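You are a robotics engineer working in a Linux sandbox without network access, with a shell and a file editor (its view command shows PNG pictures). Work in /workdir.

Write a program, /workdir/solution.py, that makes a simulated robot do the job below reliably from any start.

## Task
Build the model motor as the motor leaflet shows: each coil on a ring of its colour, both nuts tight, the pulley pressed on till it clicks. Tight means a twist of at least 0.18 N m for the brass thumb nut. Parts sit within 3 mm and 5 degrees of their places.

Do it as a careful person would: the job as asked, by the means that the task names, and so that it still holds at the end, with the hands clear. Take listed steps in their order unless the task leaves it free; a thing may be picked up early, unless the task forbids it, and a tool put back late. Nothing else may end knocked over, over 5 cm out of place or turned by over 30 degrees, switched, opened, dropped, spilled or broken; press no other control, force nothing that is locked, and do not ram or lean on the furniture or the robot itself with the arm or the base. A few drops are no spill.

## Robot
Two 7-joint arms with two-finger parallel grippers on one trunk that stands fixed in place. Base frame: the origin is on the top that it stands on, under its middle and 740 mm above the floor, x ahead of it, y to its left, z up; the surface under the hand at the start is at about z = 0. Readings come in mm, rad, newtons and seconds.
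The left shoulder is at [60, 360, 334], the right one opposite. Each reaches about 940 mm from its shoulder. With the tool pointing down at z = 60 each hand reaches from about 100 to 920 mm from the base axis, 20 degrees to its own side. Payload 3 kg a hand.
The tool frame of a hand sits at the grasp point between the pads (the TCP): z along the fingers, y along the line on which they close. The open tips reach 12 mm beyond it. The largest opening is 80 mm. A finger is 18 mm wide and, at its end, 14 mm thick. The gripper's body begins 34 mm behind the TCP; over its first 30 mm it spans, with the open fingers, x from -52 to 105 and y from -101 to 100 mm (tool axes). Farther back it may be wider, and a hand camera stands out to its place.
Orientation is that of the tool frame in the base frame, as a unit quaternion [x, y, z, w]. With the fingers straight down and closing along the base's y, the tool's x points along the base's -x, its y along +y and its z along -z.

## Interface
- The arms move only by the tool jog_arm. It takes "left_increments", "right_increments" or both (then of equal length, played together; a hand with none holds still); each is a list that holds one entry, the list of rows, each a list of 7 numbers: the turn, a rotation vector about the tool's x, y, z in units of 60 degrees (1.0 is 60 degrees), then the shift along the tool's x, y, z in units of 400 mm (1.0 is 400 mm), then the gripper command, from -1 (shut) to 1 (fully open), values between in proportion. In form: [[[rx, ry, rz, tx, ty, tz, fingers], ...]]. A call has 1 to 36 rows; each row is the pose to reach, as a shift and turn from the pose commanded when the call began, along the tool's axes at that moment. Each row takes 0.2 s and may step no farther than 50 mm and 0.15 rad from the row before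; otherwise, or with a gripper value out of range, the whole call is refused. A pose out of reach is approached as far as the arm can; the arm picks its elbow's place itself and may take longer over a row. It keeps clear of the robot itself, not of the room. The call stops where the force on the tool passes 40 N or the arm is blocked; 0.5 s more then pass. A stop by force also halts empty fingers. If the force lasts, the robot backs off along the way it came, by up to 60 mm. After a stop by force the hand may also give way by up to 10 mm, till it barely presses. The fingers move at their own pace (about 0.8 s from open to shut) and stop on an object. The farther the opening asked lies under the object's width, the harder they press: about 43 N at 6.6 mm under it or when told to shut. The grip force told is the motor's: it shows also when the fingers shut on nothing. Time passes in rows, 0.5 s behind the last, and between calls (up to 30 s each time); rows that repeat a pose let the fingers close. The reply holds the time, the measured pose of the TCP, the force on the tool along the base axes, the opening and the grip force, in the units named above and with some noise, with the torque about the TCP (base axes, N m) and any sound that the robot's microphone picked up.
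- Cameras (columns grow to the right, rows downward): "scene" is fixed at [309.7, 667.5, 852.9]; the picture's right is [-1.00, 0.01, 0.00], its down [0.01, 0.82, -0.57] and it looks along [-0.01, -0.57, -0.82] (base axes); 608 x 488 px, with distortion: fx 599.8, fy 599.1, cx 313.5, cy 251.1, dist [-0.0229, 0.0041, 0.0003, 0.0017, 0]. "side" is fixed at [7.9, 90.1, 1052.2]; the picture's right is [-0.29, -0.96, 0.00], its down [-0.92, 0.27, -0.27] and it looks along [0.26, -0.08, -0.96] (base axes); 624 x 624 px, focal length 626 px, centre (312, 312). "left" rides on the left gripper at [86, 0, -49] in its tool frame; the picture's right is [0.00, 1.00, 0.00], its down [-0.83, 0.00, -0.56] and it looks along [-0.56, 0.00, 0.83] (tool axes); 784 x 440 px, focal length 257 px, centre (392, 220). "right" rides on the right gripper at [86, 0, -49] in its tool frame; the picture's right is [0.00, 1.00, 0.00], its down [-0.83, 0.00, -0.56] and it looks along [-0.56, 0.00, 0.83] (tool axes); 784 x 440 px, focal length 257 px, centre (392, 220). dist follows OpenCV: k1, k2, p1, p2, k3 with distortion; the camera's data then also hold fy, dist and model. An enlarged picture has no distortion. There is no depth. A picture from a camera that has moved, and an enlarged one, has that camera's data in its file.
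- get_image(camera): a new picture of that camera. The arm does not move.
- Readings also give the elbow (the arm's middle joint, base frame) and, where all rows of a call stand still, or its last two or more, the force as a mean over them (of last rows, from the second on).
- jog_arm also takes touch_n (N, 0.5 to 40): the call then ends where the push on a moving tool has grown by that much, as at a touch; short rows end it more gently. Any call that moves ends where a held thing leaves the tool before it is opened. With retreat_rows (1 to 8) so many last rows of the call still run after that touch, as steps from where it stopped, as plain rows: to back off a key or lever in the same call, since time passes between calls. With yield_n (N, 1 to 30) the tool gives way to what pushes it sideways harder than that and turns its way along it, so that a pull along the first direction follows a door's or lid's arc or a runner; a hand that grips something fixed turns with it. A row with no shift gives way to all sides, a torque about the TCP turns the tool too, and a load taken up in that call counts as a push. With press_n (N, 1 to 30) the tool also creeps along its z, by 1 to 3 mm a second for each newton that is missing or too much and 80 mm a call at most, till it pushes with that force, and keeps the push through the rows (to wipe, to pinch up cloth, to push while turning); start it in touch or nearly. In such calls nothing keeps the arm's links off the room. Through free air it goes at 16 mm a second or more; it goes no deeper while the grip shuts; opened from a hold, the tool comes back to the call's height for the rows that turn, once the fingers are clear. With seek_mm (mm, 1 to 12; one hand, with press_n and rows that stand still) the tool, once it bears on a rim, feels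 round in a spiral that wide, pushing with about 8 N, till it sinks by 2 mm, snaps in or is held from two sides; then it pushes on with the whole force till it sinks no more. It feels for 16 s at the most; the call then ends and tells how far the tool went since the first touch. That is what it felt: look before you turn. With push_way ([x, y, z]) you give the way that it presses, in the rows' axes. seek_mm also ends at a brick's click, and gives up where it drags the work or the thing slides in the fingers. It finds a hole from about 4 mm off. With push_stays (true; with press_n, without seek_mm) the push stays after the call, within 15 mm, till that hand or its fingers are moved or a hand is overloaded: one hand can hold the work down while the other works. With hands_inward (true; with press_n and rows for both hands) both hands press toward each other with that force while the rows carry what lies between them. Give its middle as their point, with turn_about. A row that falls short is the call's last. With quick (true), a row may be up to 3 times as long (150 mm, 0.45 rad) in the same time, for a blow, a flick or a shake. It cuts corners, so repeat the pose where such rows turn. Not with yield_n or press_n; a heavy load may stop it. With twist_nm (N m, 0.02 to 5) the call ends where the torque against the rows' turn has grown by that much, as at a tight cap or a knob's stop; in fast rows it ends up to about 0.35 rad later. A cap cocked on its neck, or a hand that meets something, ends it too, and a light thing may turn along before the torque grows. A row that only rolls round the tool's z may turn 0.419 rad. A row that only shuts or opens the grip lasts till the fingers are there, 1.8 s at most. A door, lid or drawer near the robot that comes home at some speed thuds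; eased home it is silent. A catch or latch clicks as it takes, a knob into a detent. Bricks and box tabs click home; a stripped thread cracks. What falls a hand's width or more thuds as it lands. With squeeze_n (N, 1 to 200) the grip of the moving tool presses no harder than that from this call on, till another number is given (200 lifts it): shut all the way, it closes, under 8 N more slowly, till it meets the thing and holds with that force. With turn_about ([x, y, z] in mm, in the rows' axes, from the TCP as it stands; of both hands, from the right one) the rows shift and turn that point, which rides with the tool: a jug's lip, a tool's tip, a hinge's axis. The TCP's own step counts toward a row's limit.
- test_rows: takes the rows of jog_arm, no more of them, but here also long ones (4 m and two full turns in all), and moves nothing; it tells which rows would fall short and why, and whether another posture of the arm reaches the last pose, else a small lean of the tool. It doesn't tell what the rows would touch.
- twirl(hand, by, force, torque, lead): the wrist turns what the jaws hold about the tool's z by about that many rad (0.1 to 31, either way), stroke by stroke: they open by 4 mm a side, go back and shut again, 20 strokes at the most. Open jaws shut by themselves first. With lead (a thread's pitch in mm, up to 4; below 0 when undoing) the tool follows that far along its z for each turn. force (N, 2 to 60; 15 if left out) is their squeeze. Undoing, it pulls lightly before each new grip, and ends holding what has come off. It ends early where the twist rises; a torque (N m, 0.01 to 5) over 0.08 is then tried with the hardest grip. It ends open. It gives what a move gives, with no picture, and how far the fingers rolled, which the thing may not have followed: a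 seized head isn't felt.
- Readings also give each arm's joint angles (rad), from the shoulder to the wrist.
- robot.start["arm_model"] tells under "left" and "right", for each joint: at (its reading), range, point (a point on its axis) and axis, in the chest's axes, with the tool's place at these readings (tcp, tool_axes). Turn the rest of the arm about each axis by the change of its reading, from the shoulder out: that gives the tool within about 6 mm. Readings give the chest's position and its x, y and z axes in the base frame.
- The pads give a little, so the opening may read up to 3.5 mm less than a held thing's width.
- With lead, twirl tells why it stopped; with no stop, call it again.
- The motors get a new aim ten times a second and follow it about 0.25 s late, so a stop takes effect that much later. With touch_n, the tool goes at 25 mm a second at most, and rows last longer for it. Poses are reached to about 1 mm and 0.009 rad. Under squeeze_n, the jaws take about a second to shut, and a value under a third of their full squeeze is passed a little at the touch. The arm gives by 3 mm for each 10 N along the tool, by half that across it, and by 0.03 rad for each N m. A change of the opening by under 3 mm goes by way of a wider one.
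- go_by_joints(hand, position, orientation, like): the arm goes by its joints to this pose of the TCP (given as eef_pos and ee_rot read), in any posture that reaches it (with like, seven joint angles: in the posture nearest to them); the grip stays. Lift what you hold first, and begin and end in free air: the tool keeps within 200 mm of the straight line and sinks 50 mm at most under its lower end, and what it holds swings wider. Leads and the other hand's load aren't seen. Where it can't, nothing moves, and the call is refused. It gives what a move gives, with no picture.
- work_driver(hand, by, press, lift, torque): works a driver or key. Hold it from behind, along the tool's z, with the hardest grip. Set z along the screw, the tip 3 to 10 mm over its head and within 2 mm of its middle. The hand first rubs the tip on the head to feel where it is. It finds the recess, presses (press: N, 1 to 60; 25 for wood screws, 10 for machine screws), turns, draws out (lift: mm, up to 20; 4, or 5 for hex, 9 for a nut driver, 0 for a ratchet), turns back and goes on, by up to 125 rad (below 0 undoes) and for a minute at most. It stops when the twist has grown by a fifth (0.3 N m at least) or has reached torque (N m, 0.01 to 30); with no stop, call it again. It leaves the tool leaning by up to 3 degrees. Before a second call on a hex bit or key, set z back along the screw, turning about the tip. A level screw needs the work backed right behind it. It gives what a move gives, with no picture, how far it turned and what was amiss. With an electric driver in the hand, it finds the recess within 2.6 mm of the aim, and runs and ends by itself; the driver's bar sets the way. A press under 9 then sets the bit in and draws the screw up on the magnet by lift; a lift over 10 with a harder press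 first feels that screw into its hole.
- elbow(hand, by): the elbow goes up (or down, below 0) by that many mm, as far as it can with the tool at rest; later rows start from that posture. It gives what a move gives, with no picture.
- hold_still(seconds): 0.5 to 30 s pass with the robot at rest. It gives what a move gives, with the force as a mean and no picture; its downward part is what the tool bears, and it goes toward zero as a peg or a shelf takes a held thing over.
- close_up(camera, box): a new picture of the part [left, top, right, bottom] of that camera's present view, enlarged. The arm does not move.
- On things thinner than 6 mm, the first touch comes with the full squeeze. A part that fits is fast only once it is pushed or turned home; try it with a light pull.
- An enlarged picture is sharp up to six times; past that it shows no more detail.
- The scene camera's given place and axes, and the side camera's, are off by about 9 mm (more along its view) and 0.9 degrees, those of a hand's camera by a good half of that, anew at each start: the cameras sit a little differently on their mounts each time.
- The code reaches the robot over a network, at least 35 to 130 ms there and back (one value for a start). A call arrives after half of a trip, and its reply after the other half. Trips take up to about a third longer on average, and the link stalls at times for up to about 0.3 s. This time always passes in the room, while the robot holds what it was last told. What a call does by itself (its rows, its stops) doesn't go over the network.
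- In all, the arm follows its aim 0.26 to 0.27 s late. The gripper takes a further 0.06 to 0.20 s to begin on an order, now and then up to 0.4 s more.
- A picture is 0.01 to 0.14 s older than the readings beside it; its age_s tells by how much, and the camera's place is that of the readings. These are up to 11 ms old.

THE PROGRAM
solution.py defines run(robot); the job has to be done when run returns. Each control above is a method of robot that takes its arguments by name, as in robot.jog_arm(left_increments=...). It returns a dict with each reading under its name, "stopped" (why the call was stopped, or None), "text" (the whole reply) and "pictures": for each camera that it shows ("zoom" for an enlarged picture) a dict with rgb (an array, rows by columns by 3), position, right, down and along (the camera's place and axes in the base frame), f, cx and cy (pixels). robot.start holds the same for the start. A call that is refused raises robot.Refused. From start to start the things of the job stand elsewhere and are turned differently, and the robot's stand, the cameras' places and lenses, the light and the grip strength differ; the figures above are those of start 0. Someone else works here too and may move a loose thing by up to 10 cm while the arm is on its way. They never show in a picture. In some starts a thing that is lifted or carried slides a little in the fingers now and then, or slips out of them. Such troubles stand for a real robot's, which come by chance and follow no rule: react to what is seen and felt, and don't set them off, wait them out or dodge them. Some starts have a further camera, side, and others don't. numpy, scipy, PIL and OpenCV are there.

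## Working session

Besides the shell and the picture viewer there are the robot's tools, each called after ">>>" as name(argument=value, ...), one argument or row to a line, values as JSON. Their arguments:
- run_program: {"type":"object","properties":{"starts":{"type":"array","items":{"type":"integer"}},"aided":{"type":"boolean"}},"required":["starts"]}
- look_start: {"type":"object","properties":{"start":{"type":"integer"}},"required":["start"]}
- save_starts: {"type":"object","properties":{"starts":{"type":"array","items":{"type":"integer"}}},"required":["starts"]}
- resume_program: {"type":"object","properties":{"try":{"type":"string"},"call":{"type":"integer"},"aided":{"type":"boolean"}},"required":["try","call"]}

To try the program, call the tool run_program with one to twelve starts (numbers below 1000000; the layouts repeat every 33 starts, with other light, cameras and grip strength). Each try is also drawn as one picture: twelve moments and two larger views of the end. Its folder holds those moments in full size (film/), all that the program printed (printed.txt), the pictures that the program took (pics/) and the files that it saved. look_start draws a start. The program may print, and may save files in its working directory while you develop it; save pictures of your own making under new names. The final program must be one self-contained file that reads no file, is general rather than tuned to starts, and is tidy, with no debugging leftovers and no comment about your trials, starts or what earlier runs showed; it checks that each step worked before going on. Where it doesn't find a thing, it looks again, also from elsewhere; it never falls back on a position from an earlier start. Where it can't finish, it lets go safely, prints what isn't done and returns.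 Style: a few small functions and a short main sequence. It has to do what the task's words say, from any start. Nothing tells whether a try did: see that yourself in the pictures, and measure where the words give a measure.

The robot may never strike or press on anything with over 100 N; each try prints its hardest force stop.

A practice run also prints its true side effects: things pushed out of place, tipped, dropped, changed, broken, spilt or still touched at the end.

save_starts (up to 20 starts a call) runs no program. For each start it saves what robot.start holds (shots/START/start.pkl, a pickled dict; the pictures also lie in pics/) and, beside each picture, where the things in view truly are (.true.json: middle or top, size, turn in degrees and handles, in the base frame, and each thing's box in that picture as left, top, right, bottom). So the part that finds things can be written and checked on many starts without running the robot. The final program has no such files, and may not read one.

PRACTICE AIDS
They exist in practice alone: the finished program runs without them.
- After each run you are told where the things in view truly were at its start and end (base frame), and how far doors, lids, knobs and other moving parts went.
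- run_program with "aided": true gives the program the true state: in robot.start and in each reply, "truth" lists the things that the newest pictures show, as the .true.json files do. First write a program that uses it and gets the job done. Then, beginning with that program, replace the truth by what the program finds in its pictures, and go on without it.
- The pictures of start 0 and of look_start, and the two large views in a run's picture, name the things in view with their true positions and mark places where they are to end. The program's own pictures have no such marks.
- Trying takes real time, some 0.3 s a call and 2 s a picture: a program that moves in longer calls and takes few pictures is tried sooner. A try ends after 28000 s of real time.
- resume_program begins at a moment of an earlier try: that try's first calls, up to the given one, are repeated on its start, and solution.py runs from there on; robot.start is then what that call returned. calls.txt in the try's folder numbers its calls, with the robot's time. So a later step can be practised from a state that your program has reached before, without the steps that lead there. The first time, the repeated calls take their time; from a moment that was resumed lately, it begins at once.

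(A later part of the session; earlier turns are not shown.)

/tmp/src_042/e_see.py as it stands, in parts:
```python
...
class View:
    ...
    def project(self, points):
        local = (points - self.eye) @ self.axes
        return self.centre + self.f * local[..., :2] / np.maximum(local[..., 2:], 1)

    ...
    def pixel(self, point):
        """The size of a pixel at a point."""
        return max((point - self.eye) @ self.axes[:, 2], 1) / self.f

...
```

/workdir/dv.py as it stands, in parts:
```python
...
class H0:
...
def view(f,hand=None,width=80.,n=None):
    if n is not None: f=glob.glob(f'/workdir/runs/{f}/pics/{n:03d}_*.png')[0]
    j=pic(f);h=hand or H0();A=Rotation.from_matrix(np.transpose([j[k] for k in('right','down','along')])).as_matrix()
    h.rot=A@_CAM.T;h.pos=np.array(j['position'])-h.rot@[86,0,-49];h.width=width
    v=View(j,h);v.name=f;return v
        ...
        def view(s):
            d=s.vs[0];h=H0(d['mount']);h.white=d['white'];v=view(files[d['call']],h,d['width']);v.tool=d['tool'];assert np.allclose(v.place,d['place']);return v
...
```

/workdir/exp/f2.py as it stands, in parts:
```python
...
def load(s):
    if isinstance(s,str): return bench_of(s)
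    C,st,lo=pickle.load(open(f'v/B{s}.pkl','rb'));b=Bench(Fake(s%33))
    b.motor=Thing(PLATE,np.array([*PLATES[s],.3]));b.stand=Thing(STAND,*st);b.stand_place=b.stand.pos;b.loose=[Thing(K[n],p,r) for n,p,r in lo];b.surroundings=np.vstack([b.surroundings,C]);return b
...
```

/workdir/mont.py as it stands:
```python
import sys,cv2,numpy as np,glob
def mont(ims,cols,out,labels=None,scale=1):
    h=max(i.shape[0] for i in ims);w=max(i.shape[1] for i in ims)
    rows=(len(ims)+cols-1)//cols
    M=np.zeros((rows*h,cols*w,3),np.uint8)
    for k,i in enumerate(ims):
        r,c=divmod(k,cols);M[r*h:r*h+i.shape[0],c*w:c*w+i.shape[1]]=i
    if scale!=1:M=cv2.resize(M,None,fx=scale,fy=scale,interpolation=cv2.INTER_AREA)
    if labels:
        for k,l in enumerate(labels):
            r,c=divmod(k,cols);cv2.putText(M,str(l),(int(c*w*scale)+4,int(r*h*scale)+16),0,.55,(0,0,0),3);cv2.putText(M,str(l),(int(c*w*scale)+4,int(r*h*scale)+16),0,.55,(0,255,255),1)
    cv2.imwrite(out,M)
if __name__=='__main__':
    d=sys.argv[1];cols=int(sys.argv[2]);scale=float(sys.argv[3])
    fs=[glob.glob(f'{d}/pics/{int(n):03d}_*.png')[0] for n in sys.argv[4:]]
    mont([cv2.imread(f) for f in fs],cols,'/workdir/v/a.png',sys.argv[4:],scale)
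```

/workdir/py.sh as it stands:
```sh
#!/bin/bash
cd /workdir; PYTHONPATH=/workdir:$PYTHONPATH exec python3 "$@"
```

>>> run_program(
  starts=[835,870,907,948,983,1021],
)

```text
start 835: the program ran to its end; ended at 914 s after 715 calls; force stops 0; side effects: none; picture: runs/042_start835/film.png
truly, at the start (base frame, mm): red coil middle [132.0, 172.0, 12.0], turned 40.0 degrees; yellow coil middle [172.0, 376.0, 12.0], turned 97.0 degrees; blue coil middle [441.0, -63.0, 12.0], turned 15.0 degrees; red coil middle [312.0, 243.0, 12.0], turned -101.0 degrees; yellow coil middle [133.0, 267.0, 12.0], turned -112.0 degrees; blue coil middle [190.0, 92.0, 12.0], turned -98.0 degrees; spacer tube middle [219.0, -253.0, 50.0], turned -88.0 degrees; spacer tube middle [331.0, -112.0, 50.0], turned -88.0 degrees; bronze bush middle [145.0, -74.0, 9.0], turned 171.0 degrees; magnet rotor middle [313.0, -209.0, 56.0], turned -88.0 degrees; bearing bridge middle [442.0, 275.0, 5.0], turned -90.0 degrees; bronze bush middle [448.0, -200.0, 9.0], turned 93.0 degrees; brass thumb nut middle [306.0, 349.0, 8.0], turned 29.0 degrees; brass thumb nut middle [389.0, 315.0, 8.0], turned -119.0 degrees; belt pulley middle [224.0, 432.0, 8.0], turned -44.0 degrees; motor leaflet middle [596.0, 103.0, 133.0], turned -91.0 degrees
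truly, at the end (base frame, mm): red coil middle [292.0, 117.0, 32.0], turned 45.0 degrees; yellow coil middle [358.0, 79.0, 32.0], turned 111.0 degrees; blue coil middle [335.0, 117.0, 32.0], turned 15.0 degrees; red coil middle [335.0, 41.0, 32.0], turned -116.0 degrees; yellow coil middle [269.0, 79.0, 32.0], turned 142.0 degrees; blue coil middle [291.0, 41.0, 32.0], turned -98.0 degrees; spacer tube middle [313.0, -7.0, 50.0], turned -29.0 degrees; spacer tube middle [314.0, 165.0, 50.0], turned -84.0 degrees; bronze bush middle [313.0, 79.0, 91.0], turned -114.0 degrees; magnet rotor middle [313.0, 78.0, 66.0], turned -73.0 degrees; bearing bridge middle [313.0, 79.0, 85.0], turned 90.0 degrees; bronze bush middle [313.0, 79.0, 21.0], turned 64.0 degrees; brass thumb nut middle [313.0, -7.0, 97.0], turned -42.0 degrees; brass thumb nut middle [314.0, 165.0, 97.0], turned -145.0 degrees; belt pulley middle [313.0, 78.0, 114.0], turned -120.0 degrees; blue knurled nut middle [175.0, -704.0, 91.0], turned -90.0 degrees
The motor is built.

start 870: the program ran to its end; ended at 962 s after 711 calls; force stops 0; side effects: none; picture: runs/042_start870/film.png
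truly, at the start (base frame, mm): red coil middle [425.0, -179.0, 12.0], turned 122.0 degrees; yellow coil middle [428.0, -105.0, 12.0], turned 18.0 degrees; blue coil middle [193.0, 20.0, 12.0], turned 43.0 degrees; red coil middle [332.0, 194.0, 12.0], turned 47.0 degrees; yellow coil middle [311.0, 286.0, 12.0], turned -42.0 degrees; blue coil middle [224.0, 119.0, 12.0], turned -151.0 degrees; spacer tube middle [273.0, -417.0, 50.0], turned -93.0 degrees; spacer tube middle [398.0, -287.0, 50.0], turned -93.0 degrees; bronze bush middle [201.0, -203.0, 9.0], turned 91.0 degrees; magnet rotor middle [371.0, -382.0, 56.0], turned -93.0 degrees; bearing bridge middle [435.0, 155.0, 5.0], turned -90.0 degrees; bronze bush middle [215.0, -400.0, 9.0], turned -34.0 degrees; brass thumb nut middle [344.0, 133.0, 8.0], turned -110.0 degrees; brass thumb nut middle [97.0, 196.0, 8.0], turned -152.0 degrees; belt pulley middle [270.0, 191.0, 8.0], turned 86.0 degrees; motor leaflet middle [569.0, -58.0, 133.0], turned -91.0 degrees
truly, at the end (base frame, mm): red coil middle [293.0, -32.0, 32.0], turned 46.0 degrees; yellow coil middle [271.0, -69.0, 32.0], turned 62.0 degrees; blue coil middle [293.0, -107.0, 32.0], turned -137.0 degrees; red coil middle [337.0, -107.0, 32.0], turned 16.0 degrees; yellow coil middle [359.0, -70.0, 32.0], turned 137.0 degrees; blue coil middle [337.0, -32.0, 32.0], turned 119.0 degrees; spacer tube middle [315.0, -155.0, 50.0], turned 176.0 degrees; spacer tube middle [316.0, 16.0, 50.0], turned -8.0 degrees; magnet rotor middle [315.0, -70.0, 66.0], turned -76.0 degrees; bearing bridge middle [315.0, -70.0, 85.0], turned -90.0 degrees; bronze bush middle [315.0, -70.0, 91.0], turned 161.0 degrees; brass thumb nut middle [315.0, 16.0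, 97.0], turned -162.0 degrees; brass thumb nut middle [314.0, -156.0, 97.0], turned -102.0 degrees; belt pulley middle [315.0, -70.0, 114.0], turned 72.0 degrees; blue knurled nut middle [175.0, -854.0, 91.0], turned -90.0 degrees; processor fan middle [175.0, -900.0, 73.0], turned -90.0 degrees
The motor is built.

start 907: the program ran to its end; ended at 888 s after 697 calls; force stops 0; side effects: none; picture: runs/042_start907/film.png
truly, at the start (base frame, mm): red coil middle [364.0, -14.0, 12.0], turned -131.0 degrees; yellow coil middle [451.0, -88.0, 12.0], turned 107.0 degrees; blue coil middle [155.0, -119.0, 12.0], turned 107.0 degrees; red coil middle [318.0, 52.0, 12.0], turned -105.0 degrees; yellow coil middle [229.0, 87.0, 12.0], turned 117.0 degrees; blue coil middle [143.0, -19.0, 12.0], turned 134.0 degrees; spacer tube middle [260.0, -459.0, 50.0], turned -89.0 degrees; spacer tube middle [376.0, -321.0, 50.0], turned -89.0 degrees; bronze bush middle [448.0, -386.0, 9.0], turned 124.0 degrees; magnet rotor middle [406.0, -497.0, 52.0], turned -37.0 degrees; bearing bridge middle [461.0, 145.0, 5.0], turned -179.0 degrees; bronze bush middle [183.0, -465.0, 9.0], turned -114.0 degrees; brass thumb nut middle [127.0, 128.0, 8.0], turned 126.0 degrees; brass thumb nut middle [229.0, -10.0, 8.0], turned -20.0 degrees; belt pulley middle [292.0, 126.0, 8.0], turned -154.0 degrees; motor leaflet middle [588.0, -159.0, 133.0], turned -91.0 degrees
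truly, at the end (base frame, mm): red coil middle [291.0, -129.0, 32.0], turned -103.0 degrees; yellow coil middle [357.0, -168.0, 32.0], turned -28.0 degrees; blue coil middle [335.0, -130.0, 32.0], turned 137.0 degrees; red coil middle [335.0, -206.0, 32.0], turned -135.0 degrees; yellow coil middle [269.0, -167.0, 32.0], turned 56.0 degrees; blue coil middle [290.0, -206.0, 32.0], turned -1.0 degrees; spacer tube middle [313.0, -254.0, 50.0], turned -108.0 degrees; spacer tube middle [313.0, -82.0, 50.0], turned -7.0 degrees; bronze bush middle [313.0, -168.0, 21.0], turned 168.0 degrees; magnet rotor middle [313.0, -168.0, 66.0], turned 24.0 degrees; bearing bridge middle [313.0, -168.0, 85.0], turned 90.0 degrees; bronze bush middle [313.0, -168.0, 91.0], turned -10.0 degrees; brass thumb nut middle [313.0, -82.0, 97.0], turned 23.0 degrees; brass thumb nut middle [312.0, -254.0, 97.0], turned -30.0 degrees; belt pulley middle [313.0, -168.0, 114.0], turned -169.0 degrees; blue knurled nut middle [175.0, -954.0, 91.0], turned -90.0 degrees
The motor is built.

start 948: the program ran to its end; ended at 1130 s after 926 calls; force stops 0; side effects: none; picture: runs/042_start948/film.png
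truly, at the start (base frame, mm): red coil middle [108.0, 60.0, 12.0], turned -116.0 degrees; yellow coil middle [211.0, 119.0, 12.0], turned 167.0 degrees; blue coil middle [433.0, 25.0, 12.0], turned -126.0 degrees; red coil middle [284.0, 180.0, 12.0], turned -30.0 degrees; yellow coil middle [519.0, 287.0, 12.0], turned 66.0 degrees; blue coil middle [249.0, 250.0, 12.0], turned 10.0 degrees; spacer tube middle [262.0, -351.0, 50.0], turned -87.0 degrees; spacer tube middle [373.0, -210.0, 50.0], turned -87.0 degrees; bronze bush middle [429.0, -137.0, 9.0], turned 144.0 degrees; magnet rotor middle [390.0, -394.0, 52.0], turned -52.0 degrees; bearing bridge middle [416.0, 250.0, 5.0], turned -94.0 degrees; bronze bush middle [180.0, -216.0, 9.0], turned -169.0 degrees; brass thumb nut middle [323.0, 263.0, 8.0], turned -75.0 degrees; brass thumb nut middle [156.0, 251.0, 8.0], turned -77.0 degrees; belt pulley middle [187.0, 311.0, 8.0], turned -16.0 degrees; motor leaflet middle [589.0, -64.0, 133.0], turned -85.0 degrees
truly, at the end (base frame, mm): red coil middle [335.0, -58.0, 32.0], turned -175.0 degrees; yellow coil middle [270.0, -19.0, 32.0], turned 132.0 degrees; blue coil middle [292.0, -58.0, 32.0], turned 32.0 degrees; red coil middle [292.0, 18.0, 32.0], turned -75.0 degrees; yellow coil middle [357.0, -20.0, 32.0], turned -71.0 degrees; blue coil middle [336.0, 19.0, 32.0], turned -29.0 degrees; spacer tube middle [313.0, -105.0, 50.0], turned -135.0 degrees; spacer tube middle [314.0, 66.0, 50.0], turned -45.0 degrees; bronze bush middle [313.0, -20.0, 21.0], turned 105.0 degrees; magnet rotor middle [313.0, -20.0, 66.0], turned -6.0 degrees; bearing bridge middle [313.0, -20.0, 85.0], turned -91.0 degrees; bronze bush middle [313.0, -20.0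, 91.0], turned -156.0 degrees; brass thumb nut middle [314.0, 67.0, 97.0], turned -116.0 degrees; brass thumb nut middle [313.0, -105.0, 97.0], turned -29.0 degrees; belt pulley middle [313.0, -20.0, 114.0], turned 29.0 degrees; blue knurled nut middle [175.0, -804.0, 91.0], turned -90.0 degrees
putting on the yellow coil, attempt 1: it is no longer where it was
putting on the yellow coil, attempt 2: it slipped out of the fingers
putting on the yellow coil, attempt 3: the hand did not get all the way
The motor is built.

start 983: the program ran to its end; ended at 1662 s after 1325 calls; force stops 0; side effects: none; picture: runs/042_start983/film.png
truly, at the start (base frame, mm): red coil middle [230.0, 207.0, 12.0], turned -117.0 degrees; yellow coil middle [306.0, 231.0, 12.0], turned -168.0 degrees; blue coil middle [126.0, 124.0, 12.0], turned 78.0 degrees; red coil middle [331.0, 174.0, 12.0], turned -30.0 degrees; yellow coil middle [333.0, 325.0, 12.0], turned -174.0 degrees; blue coil middle [539.0, 290.0, 12.0], turned -13.0 degrees; spacer tube middle [241.0, -327.0, 50.0], turned -83.0 degrees; spacer tube middle [341.0, -178.0, 50.0], turned -83.0 degrees; bronze bush middle [106.0, -146.0, 9.0], turned -39.0 degrees; magnet rotor middle [359.0, -374.0, 52.0], turned -153.0 degrees; bearing bridge middle [391.0, 255.0, 5.0], turned -91.0 degrees; bronze bush middle [158.0, -269.0, 9.0], turned 68.0 degrees; brass thumb nut middle [86.0, 197.0, 8.0], turned -133.0 degrees; brass thumb nut middle [402.0, 416.0, 8.0], turned -61.0 degrees; belt pulley middle [248.0, 373.0, 8.0], turned 91.0 degrees; motor leaflet middle [546.0, -4.0, 133.0], turned -87.0 degrees
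truly, at the end (base frame, mm): red coil middle [286.0, -6.0, 32.0], turned -48.0 degrees; yellow coil middle [308.0, 31.0, 32.0], turned -154.0 degrees; blue coil middle [287.0, 70.0, 32.0], turned -45.0 degrees; red coil middle [244.0, 70.0, 32.0], turned -135.0 degrees; yellow coil middle [221.0, 32.0, 32.0], turned -129.0 degrees; blue coil middle [243.0, -6.0, 32.0], turned -179.0 degrees; spacer tube middle [264.0, -54.0, 50.0], turned -99.0 degrees; spacer tube middle [266.0, 118.0, 50.0], turned -83.0 degrees; bronze bush middle [265.0, 32.0, 21.0], turned 15.0 degrees; magnet rotor middle [265.0, 32.0, 66.0], turned -32.0 degrees; bearing bridge middle [266.0, 32.0, 85.0], turned -90.0 degrees; bronze bush middle [265.0, 32.0, 91.0], turned 7.0 degrees; brass thumb nut middle [265.0, 118.0, 97.0], turned 171.0 degrees; brass thumb nut middle [264.0, -54.0, 97.0], turned -179.0 degrees; belt pulley middle [265.0, 32.0, 114.0], turned 166.0 degrees; blue knurled nut middle [125.0, -754.0, 91.0], turned -90.0 degrees
truly, parts that move: dynamo trainer load dial turns from 0 (shut) to 100 (open) degrees: 0 at the start, 0 to 0 on the way, 0 at the end
putting on the red coil, attempt 1: it slipped out of the fingers
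putting on the red coil, attempt 1: there is nowhere to put it down
putting a part down: there is nowhere to put it down
putting on the red coil, attempt 2: there is nowhere to put it down
putting a part down: there is nowhere to put it down
putting on the red coil, attempt 3: there is nowhere to put it down
putting a part down: there is nowhere to put it down
putting on the red coil, attempt 4: it is no longer where it was
putting on the blue coil, attempt 1: it slipped out of the fingers
putting on the bridge, attempt 1: it slipped out of the fingers
The motor is built.

start 1021: the program ran to its end; ended at 1075 s after 859 calls; force stops 0; side effects: none; picture: runs/042_start1021/film.png
truly, at the start (base frame, mm): red coil middle [450.0, 216.0, 12.0], turned -36.0 degrees; yellow coil middle [120.0, 52.0, 12.0], turned -10.0 degrees; blue coil middle [191.0, -61.0, 12.0], turned 135.0 degrees; red coil middle [262.0, 255.0, 12.0], turned -179.0 degrees; yellow coil middle [318.0, 266.0, 12.0], turned 113.0 degrees; blue coil middle [325.0, 196.0, 12.0], turned 1.0 degrees; spacer tube middle [255.0, -276.0, 50.0], turned -92.0 degrees; spacer tube middle [377.0, -144.0, 50.0], turned -92.0 degrees; bronze bush middle [250.0, -327.0, 9.0], turned 46.0 degrees; magnet rotor middle [429.0, -278.0, 52.0], turned -14.0 degrees; bearing bridge middle [441.0, 71.0, 5.0], turned -80.0 degrees; bronze bush middle [186.0, -325.0, 9.0], turned 76.0 degrees; brass thumb nut middle [258.0, 301.0, 8.0], turned -166.0 degrees; brass thumb nut middle [244.0, 366.0, 8.0], turned -144.0 degrees; belt pulley middle [418.0, 341.0, 8.0], turned -34.0 degrees; motor leaflet middle [590.0, 23.0, 133.0], turned -90.0 degrees
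truly, at the end (base frame, mm): red coil middle [293.0, 67.0, 32.0], turned -51.0 degrees; blue coil middle [292.0, -9.0, 32.0], turned -91.0 degrees; red coil middle [336.0, -9.0, 32.0], turned -119.0 degrees; yellow coil middle [358.0, 29.0, 32.0], turned 50.0 degrees; blue coil middle [337.0, 66.0, 32.0], turned -60.0 degrees; spacer tube middle [315.0, -57.0, 50.0], turned -121.0 degrees; spacer tube middle [315.0, 115.0, 50.0], turned -126.0 degrees; bronze bush middle [314.0, 29.0, 21.0], turned 0.0 degrees; magnet rotor middle [314.0, 29.0, 66.0], turned 61.0 degrees; bearing bridge middle [315.0, 30.0, 85.0], turned -90.0 degrees; bronze bush middle [314.0, 29.0, 91.0], turned 75.0 degrees; brass thumb nut middle [315.0, 115.0, 97.0], turned -147.0 degrees; brass thumb nut middle [314.0, -57.0, 97.0], turned -98.0 degrees; belt pulley middle [314.0, 29.0, 114.0], turned -18.0 degrees; blue knurled nut middle [175.0, -754.0, 91.0], turned -90.0 degrees; blue knurled nut middle [175.0, -846.0, 91.0], turned -90.0 degrees
putting on the bush, attempt 1: it is no longer where it was
putting on the bridge, attempt 1: no hand gets at it
The motor is built.
```

```bash
cd /workdir; cat > /tmp/m.py <<'E'
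from dv import *
def files(r): return sorted(glob.glob(f'runs/042_start{r}/pics/*.png'),key=lambda f:int(os.path.basename(f).split('_')[0]))
def cropat(f,p,half=70,out=300):
    v=view(f);c=v.project(np.array(p,float));r=half/v.pixel(np.array(p,float));k=out/(2*r)
    return cv2.warpAffine(v.rgb[:,:,::-1].copy(),np.array([[k,0,out/2-k*c[0]],[0,k,out/2-k*c[1]]]),(out,out),flags=cv2.INTER_CUBIC)
ims=[];names=[]
for r,p in((870,(315,-70,30)),(1021,(315,29,30))):
    fs=[f for f in files(r) if 'zoom' not in f and not os.path.basename(f).startswith('000')]
    near=[f for f in fs if np.linalg.norm(np.array(json.load(open(f[:-4]+'.json'))['position'])-p)<190]
    n=len(near)
    for fr in (.25,.38,.44,.5):
        f=near[int(fr*n)];ims.append(cropat(f,p));names.append(f'{r} '+os.path.basename(f))
mont(ims,4,'/workdir/v/a.png',names,1)
E
./py.sh /tmp/m.py
```

```text
(no output)
```

View /workdir/v/a.png

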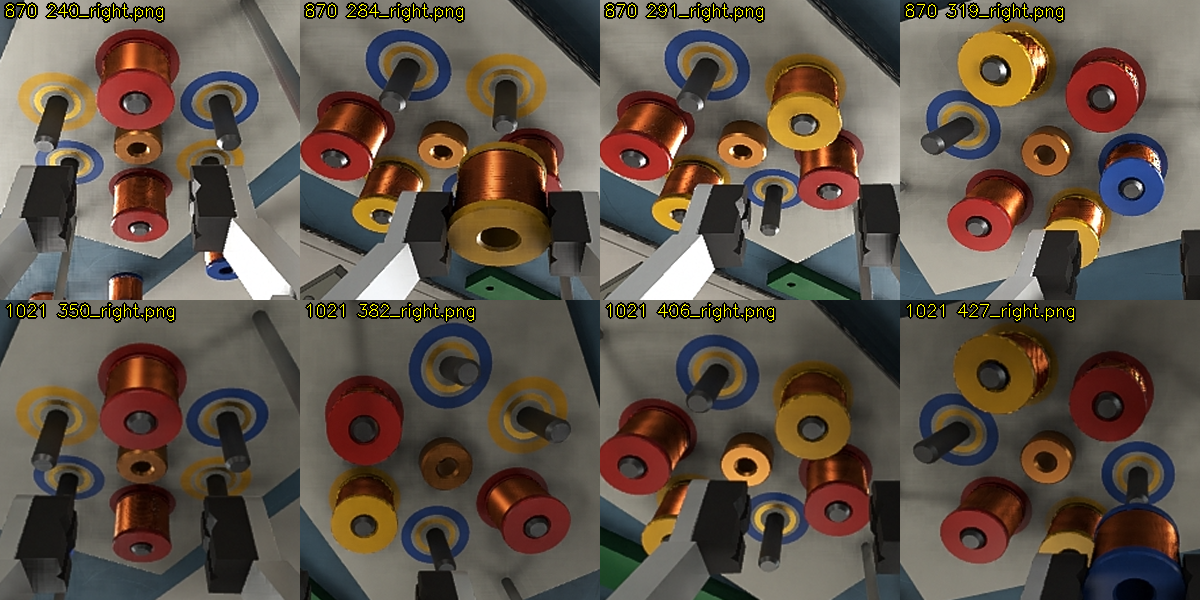

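View /workdir/runs/042_start983/film.png

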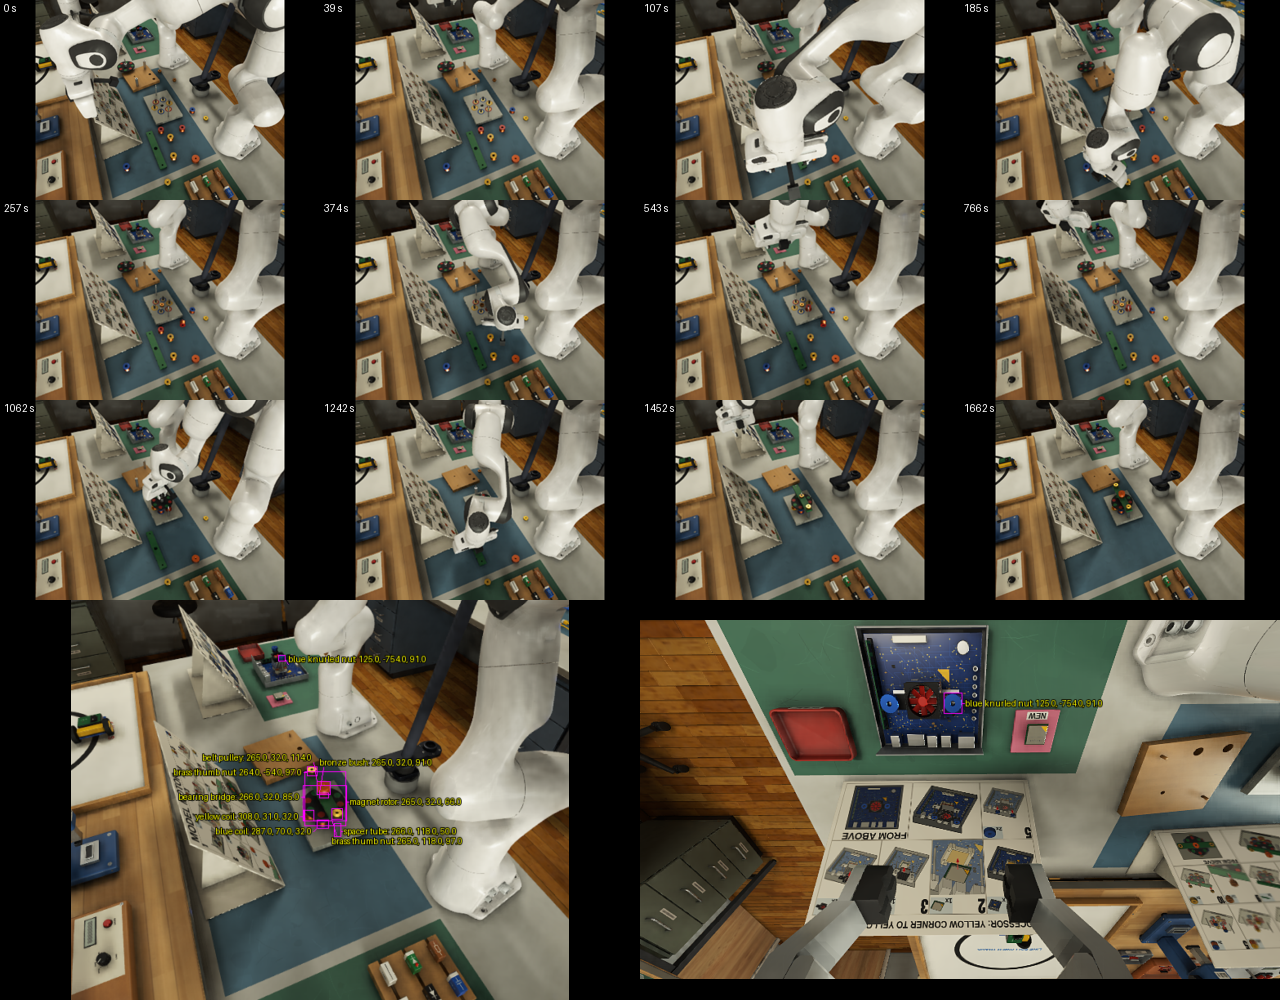

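>>> run_program(
  starts=[1060,1097],
)

```text
start 1060: the program ran to its end; ended at 1266 s after 1056 calls; force stops 0; side effects: none; picture: runs/043_start1060/film.png
truly, at the start (base frame, mm): red coil middle [448.0, 169.0, 12.0], turned -51.0 degrees; yellow coil middle [439.0, 282.0, 12.0], turned 31.0 degrees; blue coil middle [140.0, 120.0, 12.0], turned 138.0 degrees; red coil middle [441.0, 518.0, 12.0], turned 124.0 degrees; yellow coil middle [498.0, 442.0, 12.0], turned -92.0 degrees; blue coil middle [148.0, 223.0, 12.0], turned 138.0 degrees; spacer tube middle [255.0, -159.0, 50.0], turned -94.0 degrees; spacer tube middle [381.0, -30.0, 50.0], turned -94.0 degrees; bronze bush middle [190.0, 29.0, 9.0], turned -122.0 degrees; magnet rotor middle [372.0, -217.0, 52.0], turned 18.0 degrees; bearing bridge middle [446.0, 369.0, 5.0], turned 172.0 degrees; bronze bush middle [246.0, -237.0, 9.0], turned -85.0 degrees; brass thumb nut middle [276.0, 398.0, 8.0], turned 45.0 degrees; brass thumb nut middle [218.0, 461.0, 8.0], turned -6.0 degrees; belt pulley middle [236.0, 287.0, 8.0], turned -154.0 degrees; motor leaflet middle [598.0, 105.0, 133.0], turned -88.0 degrees
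truly, at the end (base frame, mm): red coil middle [294.0, 169.0, 32.0], turned 54.0 degrees; yellow coil middle [271.0, 130.0, 32.0], turned 92.0 degrees; blue coil middle [337.0, 169.0, 32.0], turned 31.0 degrees; red coil middle [336.0, 93.0, 32.0], turned 64.0 degrees; yellow coil middle [359.0, 130.0, 32.0], turned 163.0 degrees; blue coil middle [293.0, 93.0, 32.0], turned 152.0 degrees; spacer tube middle [315.0, 45.0, 50.0], turned -16.0 degrees; spacer tube middle [315.0, 216.0, 50.0], turned -34.0 degrees; bronze bush middle [315.0, 131.0, 21.0], turned -137.0 degrees; magnet rotor middle [315.0, 131.0, 66.0], turned 48.0 degrees; bearing bridge middle [315.0, 131.0, 85.0], turned -90.0 degrees; bronze bush middle [315.0, 131.0, 91.0], turned -43.0 degrees; brass thumb nut middle [315.0, 45.0, 97.0], turned -106.0 degrees; brass thumb nut middle [315.0, 217.0, 97.0], turned -124.0 degrees; belt pulley middle [315.0, 131.0, 114.0], turned -124.0 degrees; blue knurled nut middle [175.0, -746.0, 91.0], turned -90.0 degrees
putting on the blue coil, attempt 1: it slipped out of the fingers
putting on the bridge, attempt 1: it slipped out of the fingers
putting on the bridge, attempt 2: it slipped out of the fingers
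putting on the nut, attempt 1: it slipped out of the fingers
The motor is built.

start 1097: the program ran to its end; ended at 1457 s after 1182 calls; force stops 0; side effects: none; picture: runs/043_start1097/film.png
truly, at the start (base frame, mm): red coil middle [444.0, 104.0, 12.0], turned -152.0 degrees; yellow coil middle [453.0, 156.0, 12.0], turned -178.0 degrees; blue coil middle [173.0, 119.0, 12.0], turned -96.0 degrees; red coil middle [106.0, 218.0, 12.0], turned 180.0 degrees; yellow coil middle [274.0, 194.0, 12.0], turned 72.0 degrees; blue coil middle [96.0, 155.0, 12.0], turned -51.0 degrees; spacer tube middle [253.0, -341.0, 50.0], turned -65.0 degrees; spacer tube middle [304.0, -168.0, 50.0], turned -65.0 degrees; bronze bush middle [183.0, -26.0, 9.0], turned 136.0 degrees; magnet rotor middle [324.0, -264.0, 56.0], turned -65.0 degrees; bearing bridge middle [414.0, 318.0, 5.0], turned -93.0 degrees; bronze bush middle [148.0, -98.0, 9.0], turned -94.0 degrees; brass thumb nut middle [228.0, 332.0, 8.0], turned 107.0 degrees; brass thumb nut middle [249.0, 260.0, 8.0], turned -10.0 degrees; belt pulley middle [572.0, 250.0, 8.0], turned -147.0 degrees; motor leaflet middle [598.0, -72.0, 133.0], turned -93.0 degrees
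truly, at the end (base frame, mm): red coil middle [294.0, 67.0, 32.0], turned 139.0 degrees; yellow coil middle [271.0, 29.0, 32.0], turned 15.0 degrees; blue coil middle [337.0, 68.0, 32.0], turned 150.0 degrees; red coil middle [337.0, -8.0, 32.0], turned -101.0 degrees; yellow coil middle [359.0, 29.0, 32.0], turned 39.0 degrees; blue coil middle [293.0, -9.0, 32.0], turned -52.0 degrees; spacer tube middle [315.0, -56.0, 50.0], turned -98.0 degrees; spacer tube middle [316.0, 116.0, 50.0], turned -7.0 degrees; bronze bush middle [316.0, 29.0, 91.0], turned -119.0 degrees; magnet rotor middle [316.0, 29.0, 66.0], turned -49.0 degrees; bearing bridge middle [316.0, 29.0, 85.0], turned -90.0 degrees; bronze bush middle [316.0, 29.0, 21.0], turned -108.0 degrees; brass thumb nut middle [315.0, -56.0, 97.0], turned 141.0 degrees; brass thumb nut middle [316.0, 116.0, 97.0], turned -21.0 degrees; belt pulley middle [316.0, 29.0, 114.0], turned -103.0 degrees; blue knurled nut middle [175.0, -754.0, 91.0], turned -90.0 degrees
truly, parts that move: dynamo trainer load dial turns from 0 (shut) to 100 (open) degrees: 0 at the start, 0 to 0 on the way, 0 at the end; dynamo trainer drain button slides from 0 (shut) to 3 (open) mm: -0 at the start, -0 to -0 on the way, -0 at the end
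putting on the red coil, attempt 1: it slipped out of the fingers
putting on the red coil, attempt 1: the arm met something on its way
putting on the yellow coil, attempt 1: it slipped out of the fingers
putting on the yellow coil, attempt 2: it is no longer where it was
putting on the yellow coil, attempt 1: it slipped out of the fingers
putting on the yellow coil, attempt 2: it slipped out of the fingers
The motor is built.
```

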